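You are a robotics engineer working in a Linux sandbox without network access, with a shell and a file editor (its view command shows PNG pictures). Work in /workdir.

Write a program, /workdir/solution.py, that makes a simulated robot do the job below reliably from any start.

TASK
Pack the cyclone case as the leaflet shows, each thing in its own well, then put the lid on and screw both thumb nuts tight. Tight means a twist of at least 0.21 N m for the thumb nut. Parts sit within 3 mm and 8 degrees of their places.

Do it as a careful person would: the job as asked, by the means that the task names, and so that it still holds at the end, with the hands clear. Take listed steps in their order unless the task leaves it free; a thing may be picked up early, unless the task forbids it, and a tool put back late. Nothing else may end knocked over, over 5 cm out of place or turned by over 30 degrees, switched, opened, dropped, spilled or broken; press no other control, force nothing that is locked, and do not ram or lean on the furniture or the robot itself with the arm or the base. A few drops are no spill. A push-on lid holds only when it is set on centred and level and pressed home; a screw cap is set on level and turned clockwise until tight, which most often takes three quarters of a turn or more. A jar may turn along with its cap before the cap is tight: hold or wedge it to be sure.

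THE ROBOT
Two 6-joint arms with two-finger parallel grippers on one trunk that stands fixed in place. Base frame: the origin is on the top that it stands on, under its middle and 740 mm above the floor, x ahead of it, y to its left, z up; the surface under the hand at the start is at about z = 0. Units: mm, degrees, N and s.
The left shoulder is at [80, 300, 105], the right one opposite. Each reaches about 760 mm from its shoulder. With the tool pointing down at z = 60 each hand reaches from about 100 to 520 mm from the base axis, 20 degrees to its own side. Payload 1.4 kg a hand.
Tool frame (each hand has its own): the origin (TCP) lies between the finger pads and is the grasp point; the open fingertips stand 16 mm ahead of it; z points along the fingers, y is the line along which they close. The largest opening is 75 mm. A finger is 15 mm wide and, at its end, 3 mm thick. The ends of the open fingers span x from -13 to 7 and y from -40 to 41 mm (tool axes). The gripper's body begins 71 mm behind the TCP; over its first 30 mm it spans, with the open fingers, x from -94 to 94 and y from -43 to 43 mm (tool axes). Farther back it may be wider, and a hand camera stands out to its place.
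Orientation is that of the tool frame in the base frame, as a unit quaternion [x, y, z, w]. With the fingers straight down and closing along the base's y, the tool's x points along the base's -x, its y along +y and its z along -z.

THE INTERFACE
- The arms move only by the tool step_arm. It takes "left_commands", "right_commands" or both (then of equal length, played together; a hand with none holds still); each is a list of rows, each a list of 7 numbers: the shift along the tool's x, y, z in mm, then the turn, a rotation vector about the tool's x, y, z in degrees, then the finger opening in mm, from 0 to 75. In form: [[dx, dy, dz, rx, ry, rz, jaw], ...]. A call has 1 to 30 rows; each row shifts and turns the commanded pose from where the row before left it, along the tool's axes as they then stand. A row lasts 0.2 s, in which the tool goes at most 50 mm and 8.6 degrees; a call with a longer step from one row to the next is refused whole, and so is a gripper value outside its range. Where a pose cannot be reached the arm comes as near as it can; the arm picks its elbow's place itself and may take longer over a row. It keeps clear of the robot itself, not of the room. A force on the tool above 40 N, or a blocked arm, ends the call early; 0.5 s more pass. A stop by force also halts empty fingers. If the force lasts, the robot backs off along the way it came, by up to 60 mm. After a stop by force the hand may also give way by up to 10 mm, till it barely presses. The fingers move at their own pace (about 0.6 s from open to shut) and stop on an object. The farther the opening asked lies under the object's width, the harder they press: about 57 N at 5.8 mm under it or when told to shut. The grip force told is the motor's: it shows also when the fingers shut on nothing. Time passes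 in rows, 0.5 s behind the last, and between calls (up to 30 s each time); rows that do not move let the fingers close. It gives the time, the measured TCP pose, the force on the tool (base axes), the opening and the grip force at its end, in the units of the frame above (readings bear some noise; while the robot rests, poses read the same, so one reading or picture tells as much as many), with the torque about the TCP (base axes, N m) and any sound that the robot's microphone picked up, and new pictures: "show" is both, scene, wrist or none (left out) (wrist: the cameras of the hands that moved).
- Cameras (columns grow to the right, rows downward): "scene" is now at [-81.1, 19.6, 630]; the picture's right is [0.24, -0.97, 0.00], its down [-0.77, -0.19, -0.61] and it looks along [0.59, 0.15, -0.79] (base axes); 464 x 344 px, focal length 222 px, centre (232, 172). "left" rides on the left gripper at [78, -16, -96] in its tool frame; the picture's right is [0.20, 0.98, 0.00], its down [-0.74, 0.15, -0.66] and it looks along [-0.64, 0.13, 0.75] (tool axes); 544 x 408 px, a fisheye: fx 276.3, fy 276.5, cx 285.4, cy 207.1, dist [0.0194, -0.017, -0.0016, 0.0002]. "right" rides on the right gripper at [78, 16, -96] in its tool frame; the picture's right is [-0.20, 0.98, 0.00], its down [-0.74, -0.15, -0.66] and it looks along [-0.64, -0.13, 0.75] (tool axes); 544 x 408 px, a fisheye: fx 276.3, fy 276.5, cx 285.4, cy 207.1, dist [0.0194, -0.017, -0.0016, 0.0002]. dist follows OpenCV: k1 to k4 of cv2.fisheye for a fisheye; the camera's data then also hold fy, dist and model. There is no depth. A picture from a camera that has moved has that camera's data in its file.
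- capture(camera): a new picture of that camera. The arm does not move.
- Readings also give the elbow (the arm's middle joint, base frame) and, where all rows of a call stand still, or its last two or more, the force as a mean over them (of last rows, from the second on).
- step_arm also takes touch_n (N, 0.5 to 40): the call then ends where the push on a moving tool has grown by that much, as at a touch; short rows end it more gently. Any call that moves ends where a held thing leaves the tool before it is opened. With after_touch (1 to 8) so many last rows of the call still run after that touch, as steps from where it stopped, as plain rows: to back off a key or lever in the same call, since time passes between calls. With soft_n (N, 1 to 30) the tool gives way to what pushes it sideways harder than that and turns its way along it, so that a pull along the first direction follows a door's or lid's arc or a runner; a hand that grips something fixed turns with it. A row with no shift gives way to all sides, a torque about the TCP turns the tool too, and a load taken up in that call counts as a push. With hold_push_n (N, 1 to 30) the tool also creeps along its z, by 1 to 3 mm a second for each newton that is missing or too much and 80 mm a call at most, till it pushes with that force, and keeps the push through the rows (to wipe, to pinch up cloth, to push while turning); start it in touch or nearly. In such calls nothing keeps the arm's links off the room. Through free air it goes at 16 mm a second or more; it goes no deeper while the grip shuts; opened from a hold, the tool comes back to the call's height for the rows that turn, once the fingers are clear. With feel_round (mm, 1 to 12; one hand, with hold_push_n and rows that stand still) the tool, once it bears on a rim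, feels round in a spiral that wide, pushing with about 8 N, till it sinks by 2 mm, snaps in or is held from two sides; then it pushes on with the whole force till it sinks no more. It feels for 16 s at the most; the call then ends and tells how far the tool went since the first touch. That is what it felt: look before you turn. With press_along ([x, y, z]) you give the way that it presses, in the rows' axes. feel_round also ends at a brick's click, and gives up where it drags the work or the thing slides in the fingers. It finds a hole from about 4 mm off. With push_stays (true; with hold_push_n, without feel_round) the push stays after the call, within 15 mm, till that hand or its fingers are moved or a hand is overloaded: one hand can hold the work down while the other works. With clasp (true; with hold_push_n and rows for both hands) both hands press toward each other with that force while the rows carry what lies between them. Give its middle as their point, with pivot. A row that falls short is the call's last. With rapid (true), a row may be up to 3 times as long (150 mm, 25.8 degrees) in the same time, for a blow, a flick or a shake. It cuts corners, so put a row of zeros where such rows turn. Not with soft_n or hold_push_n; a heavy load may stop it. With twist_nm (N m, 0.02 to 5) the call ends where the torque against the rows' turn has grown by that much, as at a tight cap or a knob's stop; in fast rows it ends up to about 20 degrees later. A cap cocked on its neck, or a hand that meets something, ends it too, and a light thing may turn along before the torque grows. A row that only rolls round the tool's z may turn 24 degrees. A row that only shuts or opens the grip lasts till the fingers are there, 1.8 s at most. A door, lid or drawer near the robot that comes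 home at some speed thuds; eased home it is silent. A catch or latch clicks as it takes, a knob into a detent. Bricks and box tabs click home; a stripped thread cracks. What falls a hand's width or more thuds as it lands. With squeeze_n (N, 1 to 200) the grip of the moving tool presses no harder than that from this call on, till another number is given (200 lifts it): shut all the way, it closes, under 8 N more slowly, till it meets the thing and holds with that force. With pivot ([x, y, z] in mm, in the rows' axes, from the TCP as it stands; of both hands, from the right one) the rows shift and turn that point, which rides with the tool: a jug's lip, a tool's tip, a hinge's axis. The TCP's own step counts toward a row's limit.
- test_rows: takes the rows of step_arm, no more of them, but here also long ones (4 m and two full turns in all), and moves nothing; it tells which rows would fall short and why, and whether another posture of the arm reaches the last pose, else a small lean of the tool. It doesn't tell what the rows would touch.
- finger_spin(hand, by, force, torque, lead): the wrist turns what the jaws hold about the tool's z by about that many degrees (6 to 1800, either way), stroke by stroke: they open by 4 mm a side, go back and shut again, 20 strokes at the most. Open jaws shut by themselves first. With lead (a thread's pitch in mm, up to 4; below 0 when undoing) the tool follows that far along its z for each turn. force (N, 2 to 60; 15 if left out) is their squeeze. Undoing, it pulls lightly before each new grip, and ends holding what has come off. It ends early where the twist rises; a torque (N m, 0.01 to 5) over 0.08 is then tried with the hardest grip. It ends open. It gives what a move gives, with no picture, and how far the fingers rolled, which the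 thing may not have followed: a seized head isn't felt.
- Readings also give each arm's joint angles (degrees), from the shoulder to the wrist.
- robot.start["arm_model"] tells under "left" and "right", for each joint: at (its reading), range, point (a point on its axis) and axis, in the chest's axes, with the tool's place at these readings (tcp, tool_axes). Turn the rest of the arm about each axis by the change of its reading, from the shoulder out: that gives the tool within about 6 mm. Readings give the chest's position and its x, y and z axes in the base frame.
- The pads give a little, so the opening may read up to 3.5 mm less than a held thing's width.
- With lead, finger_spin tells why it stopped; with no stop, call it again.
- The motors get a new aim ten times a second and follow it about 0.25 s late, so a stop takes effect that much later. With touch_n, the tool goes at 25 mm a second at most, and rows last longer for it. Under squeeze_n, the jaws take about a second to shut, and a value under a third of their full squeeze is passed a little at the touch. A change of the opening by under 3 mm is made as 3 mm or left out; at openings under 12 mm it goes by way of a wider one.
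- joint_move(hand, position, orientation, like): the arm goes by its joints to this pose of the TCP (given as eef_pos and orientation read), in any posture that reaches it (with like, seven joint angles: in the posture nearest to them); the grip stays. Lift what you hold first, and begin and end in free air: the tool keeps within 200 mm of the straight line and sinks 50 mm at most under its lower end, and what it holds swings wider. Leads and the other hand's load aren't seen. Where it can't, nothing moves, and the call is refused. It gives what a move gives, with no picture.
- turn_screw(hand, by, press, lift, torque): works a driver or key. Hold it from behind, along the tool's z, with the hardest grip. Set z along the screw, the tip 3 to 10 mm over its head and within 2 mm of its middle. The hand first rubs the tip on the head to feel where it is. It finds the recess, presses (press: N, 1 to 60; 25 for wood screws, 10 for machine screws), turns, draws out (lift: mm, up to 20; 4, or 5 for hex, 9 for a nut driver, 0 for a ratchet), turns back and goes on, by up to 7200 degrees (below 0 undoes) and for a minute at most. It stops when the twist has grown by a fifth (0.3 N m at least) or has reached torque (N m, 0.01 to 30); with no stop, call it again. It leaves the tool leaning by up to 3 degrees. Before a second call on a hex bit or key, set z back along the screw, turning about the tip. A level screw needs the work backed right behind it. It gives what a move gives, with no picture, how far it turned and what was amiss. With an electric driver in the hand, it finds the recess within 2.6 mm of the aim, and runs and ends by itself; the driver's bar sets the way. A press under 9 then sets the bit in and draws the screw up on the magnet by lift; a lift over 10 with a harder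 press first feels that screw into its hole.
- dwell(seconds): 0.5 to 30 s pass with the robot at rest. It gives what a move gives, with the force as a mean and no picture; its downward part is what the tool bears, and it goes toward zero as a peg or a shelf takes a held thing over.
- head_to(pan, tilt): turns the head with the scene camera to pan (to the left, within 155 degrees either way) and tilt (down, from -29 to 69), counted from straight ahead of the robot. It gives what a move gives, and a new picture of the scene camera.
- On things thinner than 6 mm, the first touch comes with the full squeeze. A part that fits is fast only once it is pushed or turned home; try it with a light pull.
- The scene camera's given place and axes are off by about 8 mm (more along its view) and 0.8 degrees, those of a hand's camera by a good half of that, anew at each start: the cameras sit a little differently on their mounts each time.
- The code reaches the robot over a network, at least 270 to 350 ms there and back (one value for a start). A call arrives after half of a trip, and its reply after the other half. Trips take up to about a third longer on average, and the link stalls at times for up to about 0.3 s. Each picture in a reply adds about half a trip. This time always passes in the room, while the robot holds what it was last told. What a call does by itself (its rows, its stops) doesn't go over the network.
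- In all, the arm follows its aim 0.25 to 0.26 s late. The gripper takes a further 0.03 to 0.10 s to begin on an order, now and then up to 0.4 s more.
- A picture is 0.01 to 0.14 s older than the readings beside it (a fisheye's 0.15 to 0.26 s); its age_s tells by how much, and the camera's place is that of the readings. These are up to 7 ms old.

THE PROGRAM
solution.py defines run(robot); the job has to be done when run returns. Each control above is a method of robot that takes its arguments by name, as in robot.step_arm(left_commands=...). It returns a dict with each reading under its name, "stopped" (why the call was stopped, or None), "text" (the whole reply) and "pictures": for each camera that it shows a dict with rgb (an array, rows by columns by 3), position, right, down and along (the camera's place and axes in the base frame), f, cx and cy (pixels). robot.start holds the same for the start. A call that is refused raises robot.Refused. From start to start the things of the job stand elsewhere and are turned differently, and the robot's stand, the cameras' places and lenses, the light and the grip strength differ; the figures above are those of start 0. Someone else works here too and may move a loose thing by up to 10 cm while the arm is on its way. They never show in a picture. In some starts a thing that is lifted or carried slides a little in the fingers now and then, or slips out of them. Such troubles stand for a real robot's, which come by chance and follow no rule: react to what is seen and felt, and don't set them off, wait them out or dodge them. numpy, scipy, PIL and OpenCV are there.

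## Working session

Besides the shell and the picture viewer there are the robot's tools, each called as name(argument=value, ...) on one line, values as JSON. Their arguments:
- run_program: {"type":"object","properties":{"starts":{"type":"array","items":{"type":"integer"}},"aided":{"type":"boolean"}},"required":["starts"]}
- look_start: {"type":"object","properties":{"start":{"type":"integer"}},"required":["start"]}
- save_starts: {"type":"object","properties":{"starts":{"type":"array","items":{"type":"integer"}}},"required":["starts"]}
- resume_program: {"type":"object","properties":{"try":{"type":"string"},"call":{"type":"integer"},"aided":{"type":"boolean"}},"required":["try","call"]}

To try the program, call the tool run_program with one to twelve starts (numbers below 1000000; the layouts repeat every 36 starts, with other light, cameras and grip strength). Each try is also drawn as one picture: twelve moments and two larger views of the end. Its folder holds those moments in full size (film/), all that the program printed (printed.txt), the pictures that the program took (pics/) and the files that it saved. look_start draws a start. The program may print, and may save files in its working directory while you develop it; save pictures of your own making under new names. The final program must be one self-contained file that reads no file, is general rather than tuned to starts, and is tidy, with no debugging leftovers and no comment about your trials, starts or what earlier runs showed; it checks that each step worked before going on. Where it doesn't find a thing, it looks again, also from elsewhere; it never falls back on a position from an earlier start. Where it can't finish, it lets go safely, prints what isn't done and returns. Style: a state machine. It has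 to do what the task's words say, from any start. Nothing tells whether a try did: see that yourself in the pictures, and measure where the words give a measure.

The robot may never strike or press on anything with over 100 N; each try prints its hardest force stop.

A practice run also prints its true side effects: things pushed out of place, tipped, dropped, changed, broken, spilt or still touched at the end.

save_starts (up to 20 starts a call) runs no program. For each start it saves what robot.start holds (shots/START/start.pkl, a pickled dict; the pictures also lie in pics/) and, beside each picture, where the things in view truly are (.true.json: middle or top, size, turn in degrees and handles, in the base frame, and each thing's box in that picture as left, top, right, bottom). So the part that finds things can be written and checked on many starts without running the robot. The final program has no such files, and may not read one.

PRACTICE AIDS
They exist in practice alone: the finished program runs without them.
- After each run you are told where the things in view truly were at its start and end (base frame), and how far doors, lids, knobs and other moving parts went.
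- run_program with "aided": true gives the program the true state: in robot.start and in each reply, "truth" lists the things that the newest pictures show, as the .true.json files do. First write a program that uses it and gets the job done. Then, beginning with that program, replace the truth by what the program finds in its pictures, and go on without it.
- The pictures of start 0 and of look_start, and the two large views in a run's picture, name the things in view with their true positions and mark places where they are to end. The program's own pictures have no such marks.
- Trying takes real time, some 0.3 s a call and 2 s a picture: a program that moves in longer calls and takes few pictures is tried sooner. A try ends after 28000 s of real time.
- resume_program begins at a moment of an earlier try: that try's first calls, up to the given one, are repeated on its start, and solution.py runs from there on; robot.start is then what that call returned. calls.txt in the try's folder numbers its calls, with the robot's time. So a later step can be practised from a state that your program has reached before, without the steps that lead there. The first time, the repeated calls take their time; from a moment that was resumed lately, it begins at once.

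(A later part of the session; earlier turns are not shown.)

```bash
cd /workdir && cat src/d_plan.py
```

```text
# ---------------------------------------------------------------- planning

# A station is a way for a hand to be at a thing: the thing's pose, the tool's pose in the thing's frame, the thing's
# width there, the opening of the fingers, how far the hand can rise straight, and the shift to its standoff.
Station = namedtuple("Station", "cost hand pose hold width opening rise lift")
# A plan is a pick and where it leads: to a seat or, without one, to a pose on the table.
# For a nut on its stud it has a stroke instead: the clockwise angles from the pick between which the hand turns.
Plan = namedtuple("Plan", "cost body pick seat goal stroke", defaults=[None])
Holds = namedtuple("Holds", "pose width pitch")
# Flat things that lie awkwardly far away are gripped askew, and the shutting fingers turn or tip them by these angles.
MISFITS = [(0, 0), *((skew, 0) for skew in (-15, 15, -30, 30, -42, 42)), *((0, tip) for tip in (-20, 20, -32, 32)),
           *((skew, tip) for skew in pm(25) for tip in pm(25))]


def holds_of(kind, fallen=False):
    """The ways to hold a kind, with more of them for one that has fallen over; a positive pitch lowers the camera."""
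    shape, period = SHAPES[kind], KINDS[kind].period
    size, middle = shape.high - shape.low, shift(*shape.middle)
    grips = [(shift(x, 0, z) @ turn(2, flip), width, (*range(-70, 0, 10), *range(0, 55, 5), 54, 57, 60, 62, 64, 66, 69))
             for x, z, width in KINDS[kind].holds for flip in range(0, period or 1, 180)]
    if fallen:
        grips += [(middle @ shift(z=z), size[1], [*range(-135, -74, 15), *range(75, 136, 15)])
                  for z in ((-17, 0) if size[2] > 50 else (2,))]
    if fallen and period:
        end = turn(1, 90) @ turn(2, 90) if size[0] > size[2] else turn(2, 90)
        grips += [(middle @ end @ turn(0, side) @ shift(z=size.max() / 2 - 14) @ turn(2, flip), np.median(size), range(-120, 121, 15))
                  for side in (0, 180) for flip in (0, 180)]
    elif fallen:
        grips += [(middle @ turn(0, side), size[2], [0]) for side in pm(90)]
    return Holds(*map(np.array, zip(*[(grip @ turn(1, 180 - pitch) @ shift(z=-PAD), width, pitch)
                                      for grip, width, pitches in grips for pitch in pitches])))


def seat_pose(world, seat):
    return world.case.pose() @ shift(seat.x, seat.y, seat.z)


def reachable(world, hand, tools):
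    """Joint angles for tool poses, and how far their readings stay from the limits."""
    q = inverse(hand, tools)
    return q, slack(q - world.state.x[world.joints[hand].slot])


def leaning(world, hand, tools):
    """The same, but the tool leans outward where the wrist can't bend far enough."""
    limit = HIGH[3] - 3 + world.state.x[world.joints[hand].slot][3]
    for _ in range(4):
        q = np.nan_to_num(inverse(hand, tools))
        lean = turn(2, q[..., 0]) @ turn(1, -0.7 * np.clip(q[..., 3] - limit, 0, 15)) @ turn(2, -q[..., 0])
        tools = about(place(tools), lean) @ tools
    return reachable(world, hand, tools)


def stations(world, hand, body, pose, holds, seat=None, picking=False, without=()):
    """For each hold on a body at a pose: the best station of a hand, or None."""
    spins = np.arange(0, 360, KINDS[body.kind].period or 10)
    lying = picking and pose[2, 2] < 0.9
    misfits = np.array(MISFITS[:1 if body.round or lying or not picking else 7 if body.kind == "lid" else None])
    misfit, spin, hold = (a.ravel() for a in np.meshgrid(np.arange(len(misfits)), spins, np.arange(len(holds.pose))))
    poses, pads, (skew, tip) = pose @ turn(2, spin), place(holds.pose[hold] @ shift(z=PAD)), misfits[misfit].T
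    level = abs((poses @ holds.pose[hold])[:, 2, 1]) < 0.15
    halfway, poses = (poses @ about(pads, turn(2, share * skew) @ turn(0, share * tip)) for share in (0.5, 1))
    tools = shift(z=2.0 * lying) @ poses @ holds.pose[hold]
    q, spare = reachable(world, hand, tools)
    i = np.flatnonzero((spare > 1.5) & level & (tools[:, 2, 2] < -0.3))

    needed = seat.mouth - seat.z + 10 if seat else 12
    up = max(95 - body.shape.lowest(pose), needed + 60 * (body.kind == "lid" and seat is not None), needed + 20)
    back = unit((BASE[hand] - place(pose)) * (1, 1, 0))
    rises = np.array([r for r in (70, 45, 30) if up > r > needed] + [needed])
    lifts = np.array([back * b + Z * (up - less) for b, less in ((0, 0), (20, 0), (40, 10), (70, 20))[:2 if seat else 4]])
    risen = reachable(world, hand, shift(z=rises)[:, None] @ tools[i])[1] > 1
    stood = leaning(world, hand, shift(*lifts.T)[:, None] @ tools[i])[1] > 1
    good = stood.any(0) & risen[-1]
    i, rise, lift = i[good], rises[risen.argmax(0)][good], lifts[stood.argmax(0)][good]
    best = [None] * len(holds.pose)
    if not len(i):
        return best
    tools, q, hold, halfway, poses, skew = tools[i], q[i], hold[i], halfway[i], poses[i], np.hypot(skew, 1.2 * tip)[i]

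    bare = Room(world, hand, (body, *without))
    room = Room(world, hand, (body, *without), [(body.shape, pose)] * picking)
    openings = np.minimum(holds.width[hold] + skew * 0.8 + np.array([8, 14, 22] if picking else [8])[:, None], 75)
    early = 0 if picking else np.clip(FOAM + 6 - apply(tools, FINGER_TIPS)[..., 2].min(1), 4, 8 if seat else 4)
    fingers = np.array([room.fingers(shift(z=early) @ tools, opening) for opening in openings])
    opening = openings[fingers.argmax(0), np.arange(len(i))]
    clear = np.minimum(fingers.max(0), room.rest(q))
    k = np.flatnonzero((clear > 0) & ((skew > 0) | (not picking and not seat)))
    for swept in (halfway, poses) if len(k) else ():
        clear[k] = np.minimum(clear[k], bare.gaps(apply(swept[k], CLOUDS[body.kind]), bare.parts + bare.foot))
    k = np.flatnonzero((clear > 0) & (norm(lift[:, :2]) > 0) & (rise < 70) & (not seat))
    for share in (0.4, 1.0) if len(k) else ():
        way = shift(*(lift[k] * share + Z * rise[k, None] * (1 - share)).T)
        clear[k] = np.min([clear[k], room.fingers(way @ tools[k], opening[k]),
                           np.nan_to_num(room.rest(leaning(world, hand, way @ tools[k])[0]), nan=-1),
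                           bare.around(apply(way @ poses[k], CLOUDS[body.kind]))], 0)

    pitch, lean = holds.pitch[hold], between(tools[:, :3, 2], -Z)
    cost = 30 / (np.clip(clear, 0, 12) + 0.5) + np.maximum(0, 8 - spare[i]) / 2 + np.maximum(0, 45 - rise) / 15
    cost += np.maximum(0, -35 - q[:, 2]) / 5 + skew / 4 + lean / 15 + abs(pads[i, 0]) / 12
    if seat:
        cost += np.maximum(0, pitch - 30) / 3 + np.maximum(0, pitch - 40) / 1.5 + np.maximum(0, -pitch) / 6
    for k in np.argsort(-cost):
        if clear[k] > 1:
            best[hold[k]] = Station(cost[k], hand, poses[k], inv(poses[k]) @ tools[k], holds.width[hold[k]], opening[k], rise[k], lift[k])
    return best


def either_hand(world, *args, **options):
    """The stations of both hands, and their costs."""
    found = [s for hand in HANDS for s in stations(world, hand, *args, **options)]
    return found, np.array([s.cost if s else np.inf for s in found])


def free_spots(world, body, shun=(), count=7):
    """Roomy places on the table, between the arms' feet and the big things, which are known to stand on it."""
    known = np.vstack([apply(b.pose(), b.shape.box)[:, :2] for b in world.present("case", "lid", "leaflet") if b.status != "held"]
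                      + [BASE[hand][:2] for hand in HANDS])
    spots = np.stack(np.meshgrid(np.arange(80, 600, 20), np.arange(-500, 561, 20), 10), -1).reshape(-1, 3)
    planes = ConvexHull(known).equations
    spots = spots[((spots[:, :2] @ planes[:, :2].T + planes[:, 2]).max(1) < 0) & (apply(inv(world.case.pose()), spots)[:, 1] < 130)]
    room = Room(world, "left", [body])
    gap = np.min([shape.distance(apply(inv(pose), spots)) for shape, pose in room.parts + room.foot], 0) - body.shape.high[1]
    reach = np.array([norm((spots - BASE[hand])[:, :2]) for hand in HANDS])
    merit = np.minimum(gap, 75) - np.maximum(0, reach.max(0) - 440) / 5 - np.maximum(0, 200 - reach.min(0)) / 2
    merit[np.any([gap < 14, *(norm(spots - point) < 150 for point in shun)], 0)] = -np.inf
    chosen = []
    while len(chosen) < count and np.isfinite(merit.max()):
        chosen.append(spots[merit.argmax()] * (1, 1, 0))
        merit[norm(spots - spots[merit.argmax()]) < 70] = -np.inf
    return chosen


def table_poses(body, spot, fallen):
    """The poses in which a body may be put on a spot of the table."""
    upright, *others = rests(body.kind)
    return [shift(*spot) @ turn(2, yaw) @ rest for rest in [upright] + others * fallen
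            for yaw in range(0, KINDS[body.kind].period or 1 if rest is upright else 360, 30)]


def plan_relay(world, body, holds, picks, first, last, shun=()):
    """The first move of the cheapest way to a seat by way of the table; first and last are the holds' costs at its ends."""
    useful = np.flatnonzero(np.isfinite(np.minimum(first, last)).reshape(2, -1).any(0) | body.fallen)
    both, holds = np.r_[useful, useful + len(holds.pose)], Holds(*(column[useful] for column in holds))
    best, poses, costs = Plan(np.inf, body, None, None, None), [], []
    for spot in free_spots(world, body, shun):
        poses += table_poses(body, spot, body.fallen)
        costs += [either_hand(world, body, pose, holds)[1] for pose in poses[len(costs):]]
        middle, onward, upright = np.array(costs), last[both], np.array(poses)[:, 2, 2] > 0.9
        for _ in range(3):
            rest = np.minimum(np.min(middle + onward, 1), np.where(upright, 80, np.inf))[:, None] + np.where(upright, 6, 20)[:, None]
            onward = np.minimum(onward, np.min(middle + rest, 0))
        total = first[both] + middle + rest
        n, k = np.unravel_index(total.argmin(), total.shape)
        best = Plan(total[n, k], body, picks[both[k]], None, poses[n])
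        if best.cost < first.min() + min(last.min(), 80) + (150 if body.fallen else 22):
            break
    return best


def plan_step(world, bodies, seats, doubt):
    """The next move toward filling one of the seats, or None; doubt makes the choice of a grip vary."""
    plans, relays = [Plan(np.inf, None, None, None, None)], []
    for body in bodies:
        holds = holds_of(body.kind, body.fallen)
        picks, first = either_hand(world, body, body.pose(), holds, picking=True)
        first += RANDOM.uniform(0, 5 * doubt[body], len(first)) + 5 * doubt[body]
        for seat in seats if np.isfinite(first.min()) else ():
            if seat.kind == body.kind:
                last = either_hand(world, body, seat_pose(world, seat), holds, seat)[1]
                k = np.argmin(first + last)
                plans.append(Plan(first[k] + last[k], body, picks[k], seat, None))
                relays.append((first.min() + last.min() + 14, body, holds, picks, first, last))
    if relays:
        bound, *relay = min(relays, key=lambda r: r[0])
        if bound < min(plan.cost for plan in plans):
            plans.append(plan_relay(world, *relay))
    best = min(plans, key=lambda plan: plan.cost)
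    return best if np.isfinite(best.cost) else plan_clearing(world, bodies, seats)


def plan_screwing(world, body, seat):
    """The hand and hold that give a nut on its stud the longest stroke, or None."""
    holds, angles, plans = holds_of("nut"), np.arange(-230, 231, 10), []
    holds = Holds(*(column[abs(holds.pitch) <= 30] for column in holds))
    for pick in filter(None, either_hand(world, body, seat_pose(world, seat) @ shift(z=-4), holds, picking=True)[0]):
        tools, room = pick.pose @ turn(2, -angles) @ pick.hold, Room(world, pick.hand, [body])
        q, spare = reachable(world, pick.hand, tools)
        free = (spare > 3) & (np.minimum(room.rest(np.nan_to_num(q)), room.fingers(tools, pick.opening)) > 3)
        first = angles[~free & (angles < 0)].max(initial=angles[0]) + 10
        last = min(angles[~free & (angles > 0)].min(initial=angles[-1]) - 10, first + 190)
        if last - first >= 40:
            plans.append(Plan(pick.cost + 3000 / (last - first), body, pick, seat, None, (first, last)))
    return min(plans, key=lambda plan: plan.cost, default=None)


def plan_clearing(world, bodies, seats):
    """A move that takes away a thing which keeps the hands from a body or a seat, or None."""
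    loose = [b for b in world.present() if b.status == "loose" and b.kind not in ("case", "leaflet", "lid")]
    jobs = [(body, body.pose(), {"picking": True}) for body in bodies]
    jobs += [(body, seat_pose(world, seat), {"seat": seat}) for seat in seats for body in bodies if body.kind == seat.kind]
    for body, pose, options in jobs:
        def possible(without):
            return np.isfinite(either_hand(world, body, pose, holds_of(body.kind, body.fallen), without=without, **options)[1].min())

        near = sorted((b for b in loose if b is not body), key=lambda b: norm(b.middle() - place(pose)))[:5]
        if possible([]) or not possible(near):
            continue
        for other in sorted(near, key=lambda b: not possible([b])):
            holds = holds_of(other.kind, other.fallen)
            picks, first = either_hand(world, other, other.pose(), holds, picking=True)
            plan = np.isfinite(first.min()) and plan_relay(world, other, holds, picks, first, np.ones(len(first)), [place(pose)])
            if plan and np.isfinite(plan.cost):
                return plan
    return None
```

```bash
cd /workdir && sed -n 1,380p src/c_vision.py
```

```text
# ---------------------------------------------------------------- pictures

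STRIDE = 3
SIGHT = 280.0
RANDOM = np.random.default_rng(0)


def climb(score, dims, rounds=6, count=100):
    """The best of a brood of vectors that starts as standard normal draws, and its score."""
    brood = np.vstack([np.zeros(dims), RANDOM.normal(size=(3 * count, dims))])
    for _ in range(rounds):
        scores = score(brood)
        elite = brood[np.argsort(-scores)[:count // 8]]
        a, b, c = elite[RANDOM.integers(len(elite), size=(3, count))]
        brood = np.vstack([elite, a + 0.6 * (b - c) + RANDOM.normal(0, 0.02, a.shape)])
    return brood[0], scores.max()


class Lens:
    """A camera's projection and the colour that the table has in it."""

    def __init__(self, picture):
        self.height, self.width = picture["rgb"].shape[:2]
        self.focal = np.array([picture["f"], picture.get("fy", picture["f"])])
        self.centre = np.array([picture["cx"], picture["cy"]])
        self.angles = np.linspace(0, 1.55, 800)
        self.radii = np.tan(self.angles)
        if "dist" in picture:
            self.radii = self.angles * np.polyval([*picture["dist"][::-1], 1], self.angles ** 2)
        cells = np.stack(np.meshgrid(np.arange(1, self.width + 1, STRIDE), np.arange(1, self.height + 1, STRIDE)), -1)
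        self.rows, self.columns = cells.shape[:2]
        self.cells = cells.reshape(-1, 2)
        self.grid = self.rays(self.cells)
        self.white = None

    def pixels(self, points):
        out = np.hypot(points[..., 0], points[..., 1]) + 1e-9
        scale = np.interp(np.arctan2(out, points[..., 2]), self.angles, self.radii) / out
        return points[..., :2] * scale[..., None] * self.focal + self.centre

    def rays(self, pixels):
        flat = (pixels - self.centre) / self.focal
        angle = np.interp(norm(flat), self.radii, self.angles)[..., None]
        return np.concatenate([unit(flat) * np.sin(angle), np.cos(angle)], -1)

    def inside(self, pixels, margin=0):
        u, v = pixels[..., 0], pixels[..., 1]
        return ((u >= margin) & (u <= self.width - 1 - margin) & (v >= margin) & (v <= self.height - 1 - margin)
                & ((u - self.centre[0]) ** 2 + (v - self.centre[1]) ** 2 < (292 - margin) ** 2))

    def index(self, pixels):
        """Flat pixel and cell numbers."""
        u = np.clip(pixels[..., 0] + 0.5, 0, self.width - 1).astype(int)
        v = np.clip(pixels[..., 1] + 0.5, 0, self.height - 1).astype(int)
        return v * self.width + u, v // STRIDE * self.columns + u // STRIDE

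    def balance(self, rgb):
        """Takes the table's colour from the commonest light, greenish shade of a picture."""
        rgb = rgb[::2, ::2].reshape(-1, 3) + 1.0
        tint = np.log(rgb[:, [0, 2]] / rgb[:, [1]])
        green = (tint[:, 0] < -0.02) & (tint[:, 0] > -0.6) & (abs(tint[:, 1] + 0.08) < 0.25) & (rgb[:, 1] > 60)
        if green.mean() > 0.05:
            near = norm(tint - np.median(tint[green], 0)) < 0.06
            self.white = np.median(rgb[green & near], 0) if (green & near).any() else self.white


class View:
    """One picture, with the log-likelihood of every paint at each of its pixels."""

    def __init__(self, lens, picture, mount):
        self.lens, self.mount = lens, mount
        self.rgb = cv2.GaussianBlur(np.float32(picture["rgb"]), (0, 0), 0.7)
        if lens.white is None:
            lens.balance(self.rgb)
        white = np.float32(TABLE_RGB if lens.white is None else lens.white)
        colour = np.log(self.rgb.reshape(-1, 3) / white + np.float32(0.08)).T
        terms = np.vstack([colour, colour[[0, 1, 2, 0, 0, 1]] * colour[[0, 1, 2, 1, 2, 2]]])
        self.like = np.zeros((UNKNOWN + 1, colour.shape[1]), np.float32)
        for row, (mean, triangle, stray) in zip(self.like, COLOURS.values()):
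            mean, root = np.array(mean), np.zeros((3, 3))
            root[np.tril_indices(3)] = triangle
            k = np.linalg.inv(root @ root.T)
            weights = np.float32([*(k @ mean), *(-np.diag(k) / 2), -k[0, 1], -k[0, 2], -k[1, 2]])
            level = (np.log(np.linalg.det(k)) - mean @ k @ mean) / 2 - 2
            np.maximum(weights @ terms + np.float32(level), np.float32(np.log(stray)), out=row)

    @property
    def camera(self):
        return self.mount.pose()

    def shows(self, point):
        return self.lens.inside(self.lens.pixels(apply(inv(self.camera), point[None])), 5)[0]

    def gain(self, paint, other, pixel):
        """How much better one paint explains the pixels than another."""
        return np.clip(self.like[paint, pixel] - self.like[other, pixel], -4, 4)

    def match(self, shape, poses, behind, density=1):
        """Summed gain and visible area (px) of a shape at some poses."""
        points, normals, paints, area = shape.skin(density * int(60 + min(shape.radius ** 2 / 15, 900)))
        poses = inv(self.camera) @ poses
        points = apply(poses, points)
        far = norm(points)
        facing = -np.sum(points * (normals @ np.swapaxes(poses[..., :3, :3], -1, -2)), -1)
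        pixels = self.lens.pixels(points)
        pixel, cell = self.lens.index(pixels)
        depth, paint = behind
        shown = (facing > 0) & self.lens.inside(pixels) & (far < depth[cell] + 3)
        weight = shown * facing / far ** 3 * area * self.lens.focal.prod()
        return np.sum(weight * self.gain(paints, paint[cell], pixel), -1), weight.sum(-1)

    def find_edges(self, pixels, normals, paints, reach):
        """Offsets along the normals to the steps between two paints; NaN where there is none."""
        steps = np.arange(-reach - 2, reach + 2.1, 0.5)
        lines = np.float32(pixels[:, None] + normals[:, None] * steps[:, None])
        aside = np.float32(normals[:, None, ::-1] * (1, -1))
        profile = sum(cv2.remap(self.rgb, lines + k * aside, None, cv2.INTER_LINEAR) for k in (-1, 0, 1)) / 3
        slope = norm(profile[:, 4:] - profile[:, :-4]) / 2
        side = np.clip(self.gain(paints[:, :1], paints[:, 1:], self.lens.index(lines)[0]), -2, 2)
        contrast = side[:, :-8] - side[:, 8:]
        left, peak, right = slope[:, 1:-3], slope[:, 2:-2], slope[:, 3:-1]
        merit = np.log(peak + 1e-3) + 0.5 * contrast - (steps[4:-4] / reach) ** 2
        merit[(peak < left) | (peak <= right) | (peak < 2.5) | (contrast < 0.7)] = -np.inf
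        best = np.arange(len(merit)), merit.argmax(1)
        fine = (right - left)[best] / np.maximum((2 * peak - left - right)[best], 1e-6) / 4
        return np.where(np.isfinite(merit[best]), steps[4:-4][best[1]] + fine, np.nan)

    def marks(self, parts, count, reach):
        """For the first so many parts: points on their visible edges, the normals, and where the picture has them."""
        lens, camera = self.lens, self.camera
        owner, local, points, ahead = [], [], [], []
        for k, (shape, pose) in enumerate(parts[:count]):
            T = inv(camera) @ pose
            p, along = shape.outline(place(inv(T)), np.clip(shape.radius / norm(place(T)) / 7, 3 / lens.focal[0], 6 / lens.focal[0]))
            owner, local = owner + [np.full(len(p), k)], local + [p]
            points, ahead = points + [apply(T, p)], ahead + [apply(T, p + 0.1 * along)]
        owner, local, points, ahead = (np.concatenate(a) for a in (owner, local, points, ahead))
        pixels = lens.pixels(points)
        normals = unit(lens.pixels(ahead) - pixels)[:, ::-1] * (1, -1)
        i = np.flatnonzero(lens.inside(pixels, reach + 4))
        probes = pixels[i, None] + normals[i, None] * np.array([-2.5, -1, 0, 1, 2.5])[:, None]
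        depth, paint = (a.reshape(-1, 5) for a in front(cast(parts, camera, lens.rays(probes).reshape(-1, 3))))
        clean = ((depth[:, 2] > norm(points[i]) - 0.5) & (paint[:, 1] != paint[:, 3])
                 & (paint[:, 0] == paint[:, 1]) & (paint[:, 3] == paint[:, 4]))
        i, paint = i[clean], paint[clean]
        offsets = self.find_edges(pixels[i], normals[i], paint[:, [1, 3]], reach) if len(i) else np.zeros(0)
        found = pixels[i] + normals[i] * offsets[:, None]
        return [(local[i][own], normals[i][own], found[own]) for k in range(count) for own in [owner[i] == k]]

    def tug(self, camera, pose, marks, reach):
        """Stiffness and force with which the marks draw a thing, and how many of them agree with it."""
        local, normals, found = (a[np.isfinite(marks[2][:, 0])] for a in marks)
        points = apply(pose, local)
        pixels = self.lens.pixels(apply(inv(camera), points + np.vstack([np.zeros(3), 0.01 * np.eye(3)])[:, None]))
        miss = np.sum((found - pixels[0]) * normals, 1)
        slope = np.sum((pixels[1:] - pixels[0]) * normals, 2).T / 0.01
        wrench = np.hstack([np.cross(points, slope), slope])
        weight = 1 / (1 + (miss / (0.3 * reach)) ** 2) / (0.5 ** 2 * max(1, len(miss) / 40))
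        return wrench.T * weight @ wrench, wrench.T @ (weight * miss), np.exp(-miss ** 2 / 2).sum()

    def rate(self, shape, pose, others, behind):
        camera = self.camera
        marks = self.marks([(shape, pose), *others], 1, 2)[0]
        return Fit(pose, *self.match(shape, pose, behind, 3), self.tug(camera, pose, marks, 2)[2], len(marks[0]))

    def search(self, shape, pivot, pose, sigma, behind):
        """The pose, loose about a pivot, at which a shape's paints explain most."""
        free, offset = np.flatnonzero(sigma > 0.5), inv(pivot) @ pose

        def poses(z):
            v = np.zeros(z.shape[:-1] + (6,))
            v[..., free] = z * sigma[free]
            return pivot @ twist(v) @ offset

        z, gain = climb(lambda z: self.match(shape, poses(z), behind)[0], len(free), 2 + len(free), 24 * len(free))
        return poses(z), gain

    def settle(self, shape, pivot, pose, sigma, others):
        """The pose, loose about a pivot, at which a shape's edges fit best."""
        camera, offset, v = self.camera, inv(pivot) @ pose, np.zeros(6)
        spring = 1 / (sigma + 1e-3) ** 2
        for reach in (5, 3):
            marks = self.marks([(shape, pose), *others], 1, reach)[0]
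            for _ in range(3):
                stiffness, force, _ = self.tug(camera, pose, marks, reach)
                screws = adjoint(pivot @ twist(v))
                v += np.linalg.solve(screws.T @ stiffness @ screws + np.diag(spring), screws.T @ force - spring * v)
                pose = pivot @ twist(v) @ offset
        return pose


class Fit(namedtuple("Fit", "pose gain area support marks")):
    """How a thing at a pose agrees with a picture: by colour over its area, and by edges at its marks."""

    @property
    def merit(self):
        return self.gain / max(60, np.sqrt(self.area)) + self.support - 0.4 * self.marks

    @property
    def rank(self):
        """Where a picture leaves it open, a thing more likely stands than lies."""
        return self.merit + 4 * (self.pose[2, 2] > 0.9)

    @property
    def good(self):
        colour, edges = self.gain / max(self.area, 1), self.support / max(self.marks, 1)
        return self.support > 7 and colour > 0.3 and edges > 0.4 and colour + 4 * edges > 3.4

    @property
    def fair(self):
        """Shiny things mirror the table, so clear edges may make up for their colour."""
        return self.good or self.support > max(20, 0.5 * self.marks) and self.gain > -0.2 * self.area


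def cast(parts, camera, rays):
    """Depth and paint that each (shape, pose) shows along camera rays; the table comes last."""
    depth = np.full((len(parts) + 1, len(rays)), np.inf, np.float32)
    paint = np.full(depth.shape, TABLE, np.uint8)
    for k, (shape, pose) in enumerate(parts):
        T = inv(pose) @ camera
        i = rays_near(apply(inv(T), shape.middle[None])[0], shape.radius, np.zeros(3), rays)
        if len(i):
            depth[k, i], paint[k, i] = shape.hit(place(T), rays[i] @ T[:3, :3].T)
    depth[-1] = (camera[2, 3] + 5) / np.maximum(-rays @ camera[2, :3], 1e-3)
    return depth, paint


def front(layers, without=None):
    """Depth and paint of the nearest layer."""
    depth, paint = layers if without is None else (np.delete(a, without, 0) for a in layers)
    nearest = depth.argmin(0), np.arange(depth.shape[1])
    return depth[nearest], paint[nearest]


# ---------------------------------------------------------------- the filter
# Six unknowns belong to each frame: a rotation vector and a shift, or an arm's joint errors.

JOINT_ERROR = np.full(6, 2.0)
SAG = np.array([0.4, 0.4, 0.4, 1.3, 1.3, 1.3])
MOUNT_ERROR = np.array([0.5, 0.5, 0.5, 3.5, 3.5, 3.5])
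HEAD_ERROR = np.array([0.8, 0.8, 0.8, 6.0, 6.0, 10.0])
FLAT = np.array([0.05, 0.05, 8.0, 7.0, 7.0, 0.1])
ASKEW = np.array([10.0, 10.0, 8.0, 7.0, 7.0, 9.0])
SLID = np.array([0.4, 10.0, 0.4, 4.0, 0.2, 4.0])
SEATED = np.array([1.0, 1.0, 0.5, 0.4, 0.4, 0.3])
NUDGE = np.array([0.0, 0.0, 0.1, 0.3, 0.3, 0.0])
PAD = 6.0
FIXED = np.full(6, 0.01)
READING = np.array([0.06, 0.06, 0.06, 0.05, 0.05, 0.05])


def slop_of(kind, slop):
    """A nut's outline hardly tells its tilt, so that isn't left loose."""
    return np.minimum(slop, (1, 1, 99, 99, 99, 99)) if kind == "nut" else slop


def adjoint(T):
    """Maps a twist in the frame T to spin (radians) and shift at the origin of the base frame."""
    spin = np.radians(T[:3, :3])
    return np.block([[spin, np.zeros((3, 3))], [np.cross(place(T), spin.T).T, T[:3, :3]]])


class Filter:
    def __init__(self):
        self.x, self.cov = np.zeros(0), np.zeros((0, 0))

    def new_slot(self):
        self.x, self.cov = np.pad(self.x, (0, 6)), np.pad(self.cov, (0, 6))
        return slice(len(self.x) - 6, len(self.x))

    def fade(self, slot, keep, sigma):
        """Keeps a share of what is known about a slot and makes up the rest with noise."""
        self.x[slot] *= keep
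        self.cov[slot] *= keep
        self.cov[:, slot] *= keep
        self.blur(slot, np.sqrt(1 - keep ** 2) * sigma)

    def blur(self, slot, sigma):
        self.cov[slot, slot] += np.diag(np.square(sigma))

    def measure(self, rows, misses, noise):
        """Takes in that rows @ (change of the unknowns) should come to the misses; noise is a covariance's root."""
        gain = np.linalg.solve(rows @ self.cov @ rows.T + noise @ noise.T, rows @ self.cov).T
        self.x += gain @ misses
        self.cov -= gain @ rows @ self.cov


class Frame:
    """The pose parent @ anchor @ (twist of the unknowns) @ offset."""

    def __init__(self, state, parent, anchor, sigma):
        self.state, self.slot = state, state.new_slot()
        self.parent, self.anchor, self.offset = parent, anchor, EYE
        state.blur(self.slot, sigma)

    def pivot(self):
        return (self.parent.pose() if self.parent else EYE) @ self.anchor @ twist(self.state.x[self.slot])

    def pose(self):
        return self.pivot() @ self.offset

    def screws(self):
        """How the frame moves with each unknown of the filter."""
        screws = self.parent.screws() if self.parent else np.zeros((6, len(self.state.x)))
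        screws[:, self.slot] = adjoint(self.pivot())
        return screws

    def put(self, parent, pivot, pose, sigma):
        """Starts anew at a pose, loose about the pivot's axes."""
        self.parent, self.offset = parent, inv(pivot) @ pose
        self.anchor = inv(parent.pose()) @ pivot if parent else pivot
        self.state.fade(self.slot, 0.0, sigma)

    def hand_over(self, parent, pivot):
        """Rides with another parent from now on, and keeps what is known of its pose."""
        change = np.eye(len(self.state.x))
        change[self.slot] = np.linalg.solve(adjoint(pivot), self.screws() - (parent.screws() if parent else 0))
        cov = change @ self.state.cov @ change.T
        self.put(parent, pivot, self.pose(), FIXED)
        self.state.cov = cov


class Joints(Frame):
    """An arm's flange, from its joint readings and their errors."""

    def __init__(self, state, hand):
        super().__init__(state, None, EYE, JOINT_ERROR)
        self.hand, self.read = hand, np.zeros(6)

    def angles(self):
        return self.read + self.state.x[self.slot]

    def pose(self):
        return forward(self.hand, self.angles())

    def screws(self):
        screws = np.zeros((6, len(self.state.x)))
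        pose, slope = slopes(self.hand, self.angles())
        screws[:, self.slot] = adjoint(pose) @ slope
        return screws


class Body(Frame):
    """A thing that has been seen; it is loose, held, packed, or lost from sight."""

    def __init__(self, state, kind):
        super().__init__(state, None, EYE, FLAT)
        self.kind, self.shape, self.round = kind, SHAPES[kind], KINDS[kind].period == 0
        self.status, self.slop, self.facing, self.sightings, self.fit = "lost", FLAT, 0.0, 0, None
        self.strayed = False

    @property
    def fallen(self):
        return bool(self.pose()[2, 2] < 0.9)

    def middle(self):
        return apply(self.pose(), self.shape.middle[None])[0]

    def put(self, parent, pivot, pose, sigma):
        """A torch looks the same however it is rolled, so a loose one counts as level."""
        if self.kind == "torch" and self.status == "loose":
            pose = pose @ about(self.shape.middle, turn(0, heading(pose[2, [2, 1]] * (1, -1))))
        super().put(parent, pivot, pose, sigma)

    def lay(self, pose, slop=FLAT):
        """Starts anew at a pose; slop tells in which ways it may lie otherwise."""
        self.status, self.slop = "loose", slop_of(self.kind, slop) * (1, 1, not self.round or pose[2, 2] < 0.9, 1, 1, 1)
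        self.put(None, shift(*apply(pose, self.shape.middle[None])[0]), pose, self.slop)


class Finger:
    def __init__(self, tool, side):
        self.tool, self.side, self.width = tool, side, 75.0
        self.kind, self.status, self.shape, self.screws = "finger", "finger", FINGERS[side > 0], tool.screws

    def pose(self):
        return self.tool.pose() @ shift(y=self.side * self.width / 2)


# ---------------------------------------------------------------- the scene
```

```bash
cd /workdir && sed -n 380,730p src/c_vision.py
```

```text
# ---------------------------------------------------------------- the scene

# What rides with a camera shows the same errors in each picture, so it counts for less.
TRUST = {"held": 0.5, "finger": 0.5, "leaflet": 0.2}
UNSEEN_HEIGHT = 85.0
# These look the same either way up; when one has fallen over, its top points away from where it stood.
ENDS_ALIKE = ("candle", "bandage", "tin", "matchbox")


class World:
    """What is known of the things, arms and cameras; it learns from readings and pictures."""

    def __init__(self, start):
        self.state, self.bodies = Filter(), []
        self.joints = {hand: Joints(self.state, hand) for hand in HANDS}
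        self.tool = {hand: Frame(self.state, self.joints[hand], EYE, SAG) for hand in HANDS}
        self.camera = {hand: Frame(self.state, self.tool[hand], MOUNT[hand], MOUNT_ERROR) for hand in HANDS}
        self.camera["scene"] = Frame(self.state, None, EYE, HEAD_ERROR)
        self.fingers = {hand: [Finger(self.tool[hand], side) for side in (-1, 1)] for hand in HANDS}
        self.unsighted, self.floor = set(HANDS), UNSEEN_HEIGHT
        self.lens = {name: Lens(picture) for name, picture in start["pictures"].items()}
        self.read(start)

    def read(self, reply):
        for hand in HANDS:
            pose, slope = slopes(hand, joints_of(reply, hand))
            miss = untwist(inv(pose) @ tool_of(reply, hand)) / READING
            slope = slope / READING[:, None]
            angles = joints_of(reply, hand) + np.linalg.solve(slope.T @ slope + np.eye(6) / 0.05 ** 2, slope.T @ miss)
            self.state.fade(self.tool[hand].slot, np.exp(-norm(angles - self.joints[hand].read) / 40), SAG)
            self.joints[hand].read = angles
            for finger in self.fingers[hand]:
                finger.width = reply[hand + "_width"]

    def present(self, *kinds):
        return [b for b in self.bodies if b.status != "lost" and (not kinds or b.kind in kinds)]

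    @property
    def case(self):
        return next(b for b in self.bodies if b.kind == "case")

    def shape_of(self, kind):
        return next((b.shape for b in self.bodies if b.kind == kind), SHAPES[kind])

    def pack(self, body, pose):
        """Makes a body a part of the case, at a pose in it."""
        body.put(self.case, self.case.pose() @ pose, self.case.pose() @ pose, FIXED)
        body.status = "packed"
        self.shape_case()

    def unpack(self, body):
        body.status = "lost"
        self.shape_case()

    def shape_case(self):
        packed = [b for b in self.bodies if b.status == "packed"]
        covered = WELL_KINDS * any(b.kind == "lid" for b in packed)
        self.case.shape = Shape(*SHAPES["case"].solids,
                                *(solid.moved(b.anchor) for b in packed if b.kind not in covered for solid in b.shape.solids))

    def add(self, kind, pose, slop=FLAT):
        """Lays a thing of this kind at a pose: the nearest lost one, or a new one."""
        lost = [b for b in self.bodies if b.kind == kind and b.status == "lost"]
        body = min(lost, key=lambda b: norm(place(b.pose()) - place(pose))) if lost else Body(self.state, kind)
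        if not lost:
            self.bodies.append(body)
        elif kind in ENDS_ALIKE and pose[2, 2] < 0.3:
            fall = apply(pose, body.shape.middle[None])[0] - body.middle() + 200 * body.pose()[:3, 2]
            pose = pose @ about(body.shape.middle, turn(0, 180 * (fall[:2] @ pose[:2, 2] < 0)))
        body.lay(pose, slop)
        body.facing, body.sightings = 0.0, 1
        return body

    def grasp(self, hand, body):
        """The fingers have shut on a body, which centres and squares it between them."""
        pivot, pose = self.tool[hand].pose() @ shift(z=PAD), body.pose()
        closing = abs(pivot[:3, 1] @ pose[:3, :3])
        axis = np.argmax((0, np.hypot(*closing[:2]), closing[2]) if body.round else closing)
        others, rolls = [k for k in (2, 0, 1) if k != axis], body.round and axis == 1
        across = unit(np.cross(pivot[:3, 1], pose[:3, others[0]]))
        pivot[:3, :3] = np.c_[across, pivot[:3, 1], np.cross(across, pivot[:3, 1])]
        centre = apply(inv(pose), place(pivot)[None]) * (not rolls, 1, 1)
        centre[0, axis] = body.shape.middle[axis]
        body.hand_over(self.tool[hand], pivot)
        body.status, body.slop = "held", slop_of(body.kind, SLID)
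        self.state.blur(body.slot, np.array([3, 0.7, 0 if rolls else 5, 0.5, 5, 0.3]))
        poses = body.anchor @ twist(np.vstack([np.zeros(6), 0.01 * np.eye(6)])) @ body.offset
        misses = np.c_[apply(poses, centre)[:, 0, 1], np.degrees(poses[:, 1, others]) * (1, not rolls)]
        rows = np.zeros((3, len(self.state.x)))
        rows[:, body.slot] = (misses[1:] - misses[0]).T / 0.01
        self.state.measure(rows, -misses[0], np.diag([0.4, 0.5, 0.5]))

    def touch(self, body, base, height):
        """A body's foot rests at a height on another body."""
        foot = place(body.pose())
        row = np.r_[np.cross(foot, Z), Z] @ (body.screws() - base.screws())
        self.state.measure(row[None], np.array([height - (foot - place(base.pose()))[2]]), np.array([[1.0]]))

    def arm_parts(self, hand, parked=False):
        upper, fore, wrist, tool = links(hand, PARK[hand] if parked else self.joints[hand].angles())
        return [(UPPER_ARM, upper), (FOREARM, fore), (WRIST_BLOCK, wrist), (GRIPPER, tool), (STALK[hand], tool)]

    def scenery(self, name, first=None):
        """The bodies to compare with a camera's picture, and all parts that it may show, those first."""
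        bodies = [b for b in self.present() if b.status != "packed"] + self.fingers.get(name, [])
        first = bodies if first is None else first
        parts = [(b.shape, b.pose()) for b in first + [b for b in bodies if b not in first]]
        parts += [(POLE_FOOT if name == "scene" else POLE, EYE)]
        for hand in HANDS:
            parts += [(FOOT, shift(*BASE[hand][:2]))] + self.arm_parts(hand)[:4 if hand == name else 5]
            parts += [(f.shape, f.pose()) for f in self.fingers[hand] if hand != name]
        return first, parts

    def render(self, name):
        bodies, parts = self.scenery(name)
        return bodies, parts, cast(parts, self.camera[name].pose(), self.lens[name].grid)

    def observe(self, name, picture, kinds=(), fallen=()):
        """Learns from a picture; looks in it for new things of some kinds, and for fallen ones."""
        camera = self.camera[name]
        view = View(self.lens[name], picture, camera)
        if name == "scene":
            camera.anchor = shift(*picture["position"])
            camera.anchor[:3, :3] = np.array([picture["right"], picture["down"], picture["along"]]).T
        if name in self.unsighted:
            self.sight_fingers(name, view)
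        pull = self.align(name, view, "loose")
        for body in self.review(name, view, [b for b in self.present() if b.parent is camera.parent and b.status == "held"]):
            pull[body.slot] = 0
        self.refine(name, view, None, pull)
        loose = [b for b in self.present() if b.status == "loose" and b.kind != "leaflet"]
        changed = self.review(name, view, loose)
        changed += self.detect(name, view, sorted({*kinds, *(b.kind for b in loose if b.status == "lost")}), fallen)
        if changed:
            self.refine(name, view, changed, 0)
        return view

    def sight_fingers(self, name, view):
        """Learns how a hand's camera sits, if both fingers stand out clearly."""
        before = self.state.x.copy(), self.state.cov.copy()
        self.unsighted.remove(name)
        self.refine(name, view, self.fingers[name], self.align(name, view, "finger"))
        fingers, parts = self.scenery(name, self.fingers[name])
        if any(view.tug(view.camera, finger.pose(), marks, 2)[2] <= 0.65 * max(len(marks[0]), 20)
               for finger, marks in zip(fingers, view.marks(parts, 2, 2))):
            self.state.x, self.state.cov = before
            self.unsighted.add(name)

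    def align(self, name, view, status):
        """Shifts the camera till the paints of some bodies fall on their colours; gives the change."""
        lens, camera, pull = view.lens, self.camera[name], np.zeros(len(self.state.x))
        for _ in range(3):
            bodies, _, layers = self.render(name)
            depth, paint = front(layers)
            still = [k for k, b in enumerate(bodies) if b.status == status and b.kind != "leaflet"]
            owner = layers[0].argmin(0)
            shown = np.isin(owner, still) & lens.inside(lens.cells)
            if shown.sum() < 30:
                break
            pose = camera.pose()
            shares = np.bincount(owner[shown], minlength=len(bodies))
            screws = sum(bodies[k].screws() * shares[k] / shown.sum() for k in still if shares[k]) - camera.screws()
            screws = np.linalg.solve(adjoint(pose), screws)
            root = np.linalg.cholesky(screws @ self.state.cov @ screws.T + 1e-6 * np.eye(6)) * 1.3
            points = lens.grid[shown] * depth[shown, None]
            flow = (lens.pixels(apply(twist(root.T * 0.01), points)) - lens.cells[shown]) / 0.01
            spread = np.sqrt(np.mean(np.sum(flow ** 2, (0, 2))))
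            if spread < 1.5:
                break
            flat = paint.reshape(lens.rows, lens.columns)
            band = cv2.morphologyEx(flat, cv2.MORPH_GRADIENT, np.ones((3, 3)), iterations=int(2 + spread / 2)).ravel()
            chosen = RANDOM.permutation(np.flatnonzero(band[shown]))[:700]
            cells, paints, flow = lens.cells[shown][chosen], paint[shown][chosen], flow[:, chosen]
            clear = (owner == len(layers[0]) - 1) | np.isin(owner, still)

            def score(z):
                pixels = cells + np.tensordot(z, flow, 1)
                pixel, cell = lens.index(pixels)
                return np.sum(view.gain(paints, TABLE, pixel) * clear[cell] * lens.inside(pixels), 1) / 8 - np.sum(z * z, 1)

            z = climb(score, 6, 9, int(np.clip(12 * spread, 80, 300)))[0]
            change = self.state.cov @ screws.T @ np.linalg.solve(root.T, z) * 1.3 ** 2
            self.state.x += change
            pull += change
            if np.abs(np.tensordot(z, flow, 1)).max() < 12:
                break
        return pull

    def review(self, name, view, chosen):
        """Follows things that have shifted or face the other way, and drops those that are gone; lists the first."""
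        if not chosen:
            return []
        bodies, parts, layers = self.render(name)
        changed = []
        for k, body in enumerate(bodies):
            if body not in chosen:
                continue
            body.fit, whole = None, np.isfinite(layers[0][k]).sum() * STRIDE ** 2
            if whole < 200:
                continue
            behind, others = front(layers, k), parts[:k] + parts[k + 1:]
            old = best = view.rate(body.shape, body.pose(), others, behind)
            if old.area < max(200, 0.25 * whole):
                continue
            pivot = body.pivot() if body.status == "held" else shift(*body.middle())
            seated = body.status == "loose" and body.parent is not None
            for scale, enough in ((0, 1.0 if body.status == "held" else 0.7), (1, 0.7), (2.5, 0.5)):
                if best.fair and (seated or best.support >= enough * best.marks):
                    break
                pose = view.search(body.shape, pivot, old.pose, scale * body.slop, behind)[0] if scale else old.pose
                new = view.rate(body.shape, view.settle(body.shape, pivot, pose, body.slop, others), others, behind)
                swing = between(new.pose[:3, 2], old.pose[:3, 2]) / body.slop[:2].max()
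                if new.fair and new.merit > max(best.merit, old.merit + 3 + 0.15 * old.marks + swing ** 2 / 4):
                    best = new
            if KINDS[body.kind].period == 360 and body.status == "loose" and body.facing < 60 and best.pose[2, 2] > 0.9:
                pose = view.search(body.shape, pivot, best.pose @ turn(2, 180), body.slop / 2, behind)[0]
                new = view.rate(body.shape, view.settle(body.shape, pivot, pose, body.slop, others), others, behind)
                body.facing += best.merit - new.merit
                best, body.facing = new if body.facing < 0 else best, abs(body.facing)
            if body.strayed and body.parent is None and (body.fallen or best.support < 0.7 * best.marks):
                for new, slop in self.fits(view, body.kind, True, behind, others):
                    middle = apply(new.pose, body.shape.middle[None])[0]
                    if new.good and new.rank > best.rank + 3 and norm(middle - place(pivot)) < body.shape.radius:
                        best, pivot, body.slop = new, shift(*middle), slop
            body.fit, body.sightings = best, body.sightings + best.good
            if best is not old:
                body.put(body.parent, pivot, best.pose, body.slop)
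                changed.append(body)
            elif (old.gain < -0.3 * old.area - 700 and old.support < 0.35 * old.marks
                  and body.status != "held" and view.shows(body.middle())):
                body.status = "lost"
        return changed

    def guesses(self, view, kind, fallen, behind, count=2400):
        """Poses that bring a spot of a kind's telltale paints on a like pixel which nothing known explains."""
        lens, camera, shape = view.lens, view.camera, self.shape_of(kind)
        points, normals, paints, _ = shape.skin(400)
        rays, pixel = lens.grid @ camera[:3, :3].T, lens.index(lens.cells)[0]
        sight = SIGHT + 5 * shape.radius
        usable = lens.inside(lens.cells) & (camera[2, 3] - shape.high[2] < -rays[:, 2] * sight)
        lies = rests(kind)[:None if fallen else 1]
        grounds = [0.0] + [z for seat in WELLS if seat.kind == kind and fallen for z in (0.0, FOAM, seat.z)]
        found = [np.zeros((0, 4, 4))]
        for paint in (PAINT[name] for name in KINDS[kind].telltales):
            odd = np.flatnonzero(usable & (view.gain(paint, behind[1], pixel) > 2) & (view.like[paint, pixel] > -1))
            if len(odd) > 5 and paint in paints:
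                n = min(count, 30 * len(odd)) * (1 + 3 * fallen)
                cell, sample = RANDOM.choice(odd, n), RANDOM.choice(np.flatnonzero(paints == paint), n)
                ground = RANDOM.choice(grounds, n)
                poses = shift(z=ground) @ turn(2, RANDOM.uniform(0, 360, n)) @ lies[RANDOM.integers(len(lies), size=n)]
                spot = apply(poses, points[sample, None])[:, 0]
                far = (camera[2, 3] - spot[:, 2]) / np.maximum(-rays[cell, 2], 1e-3)
                poses[:, :3, 3] += place(camera) + rays[cell] * far[:, None] - spot
                facing = np.einsum("nij,nj,ni->n", poses[:, :3, :3], normals[sample], rays[cell]) < 0
                on_case = np.any([b.shape.distance(apply(inv(b.pose()), place(poses) * (1, 1, 0.1))) < 10
                                  for b in self.present("case")] + [np.zeros(n, bool)], 0)
                found.append(poses[facing & (far > 0) & (far < np.minimum(behind[0][cell] + 10, sight)) & (on_case == (ground > 0))])
        return np.vstack(found)

    def candidates(self, view, kind, fallen, behind):
        """The distinct poses at which a kind's paints explain most, each with its slop."""
        shape, period = self.shape_of(kind), KINDS[kind].period
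        poses = self.guesses(view, kind, fallen, behind)
        if not len(poses):
            return
        gain = np.array([1, 1.5]) @ np.hstack([view.match(shape, part, behind) for part in np.array_split(poses, 1 + len(poses) // 300)])
        middles = apply(poses, shape.middle[None])[:, 0]
        for _ in range(KINDS[kind].count + 3 + 3 * fallen):
            k = gain.argmax()
            if gain[k] < 300:
                return
            pivot, slop = shift(*middles[k]), slop_of(kind, ASKEW if shape.lowest(poses[k]) > 1 else FLAT)
            sigma = np.r_[slop[:2], 15.0 * (period > 0 or poses[k, 2, 2] < 0.9), np.full(2, shape.radius / 5), slop[5]]
            pose, merit = view.search(shape, pivot, poses[k], sigma, behind)
            middle = apply(pose, shape.middle[None])[0]
            if merit > 0:
                yield pose, slop
            if merit > 0 and period == 360:
                yield view.search(shape, shift(*middle), pose @ turn(2, 180), sigma / 2, behind)[0], slop
            alike = (between(poses[:, :3, 2], pose[:3, 2]) < 50) & (norm(middles - middle) < 0.7 * shape.radius)
            gain[alike & ((merit > 0) | (norm(middles - middles[k]) < 0.3 * shape.radius))] = gain[k] = 0

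    def fits(self, view, kind, fallen, behind, parts):
        """How well each candidate of a kind fits, with its slop."""
        shape = self.shape_of(kind)
        for pose, slop in self.candidates(view, kind, fallen, behind):
            pose = view.settle(shape, shift(*apply(pose, shape.middle[None])[0]), pose, slop, parts)
            yield view.rate(shape, pose, parts, behind), slop

    def detect(self, name, view, kinds, fallen):
        """Adds the things that explain the most of what is still unexplained, best first; lists them."""
        if not kinds:
            return []
        _, parts, layers = self.render(name)
        behind, added = front(layers), []
        open_view = np.full(len(behind[0]), np.inf), behind[1]
        fits = [(fit, slop, kind) for kind in kinds for fit, slop in self.fits(view, kind, kind in fallen, behind, parts)]
        for fit, slop, kind in sorted(fits, key=lambda f: -f[0].rank):
            shape = self.shape_of(kind)
            fit = view.rate(shape, fit.pose, parts, behind) if added and fit.good else fit
            middle = apply(fit.pose, shape.middle[None])
            if (fit.good and fit.area > max(300, 0.45 * view.match(shape, fit.pose, open_view)[1])
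                    and view.shows(middle[0]) and min(other.distance(apply(inv(pose), middle))[0] for other, pose in parts) > -4
                    and len(self.present(kind)) < KINDS[kind].count + 2 * (shape.radius < 100)):
                added.append(self.add(kind, fit.pose, slop))
                added[-1].fit, added[-1].strayed = fit, kind in fallen
                _, parts, layers = self.render(name)
                behind = front(layers)
        return added

    def find_leaflet(self, name, view):
        """Looks for the leaflet, which stands behind the case."""
        _, parts, layers = self.render(name)
        shape, pose = SHAPES["leaflet"], self.case.pose() @ LEAFLET_PLACE
        slop = np.array([0.05, 0.05, 2.0, 20.0, 20.0, 0.1])
        for _ in range(2):
            pose = view.settle(shape, pose, view.search(shape, pose, pose, slop, front(layers))[0], slop, parts)
            slop = slop / 2
        self.add("leaflet", pose)

    def refine(self, name, view, bodies, pull):
        """Fits the edges of some bodies, or all, by an iterated Kalman update from a state pulled off its prior."""
        state, prior = self.state, self.state.x - pull
        for reach in (6, 3, 2):
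            bodies, parts = self.scenery(name, bodies)
            if not bodies:
                return
            shown = [(b, m) for b, m in zip(bodies, view.marks(parts, len(bodies), reach))
                     if len(m[0]) and not (b.status == "finger" and name in self.unsighted)]
            for _ in range(2):
                info, push = np.zeros(state.cov.shape), np.zeros(len(prior))
                camera, moves = view.camera, view.mount.screws()
                for body, marks in shown:
                    stiffness, force, _ = view.tug(camera, body.pose(), marks, reach)
                    trust = TRUST.get(body.status, TRUST.get(body.kind, 1.0))
                    screws = (body.screws() - moves) * trust
                    info += screws.T @ stiffness @ screws
                    push += screws.T @ force * trust
                system = np.eye(len(prior)) + state.cov @ info
                state.x = prior + np.linalg.solve(system, state.cov @ (push + info @ (state.x - prior)))
        cov = np.linalg.solve(system, state.cov)
        state.cov = (cov + cov.T) / 2
```

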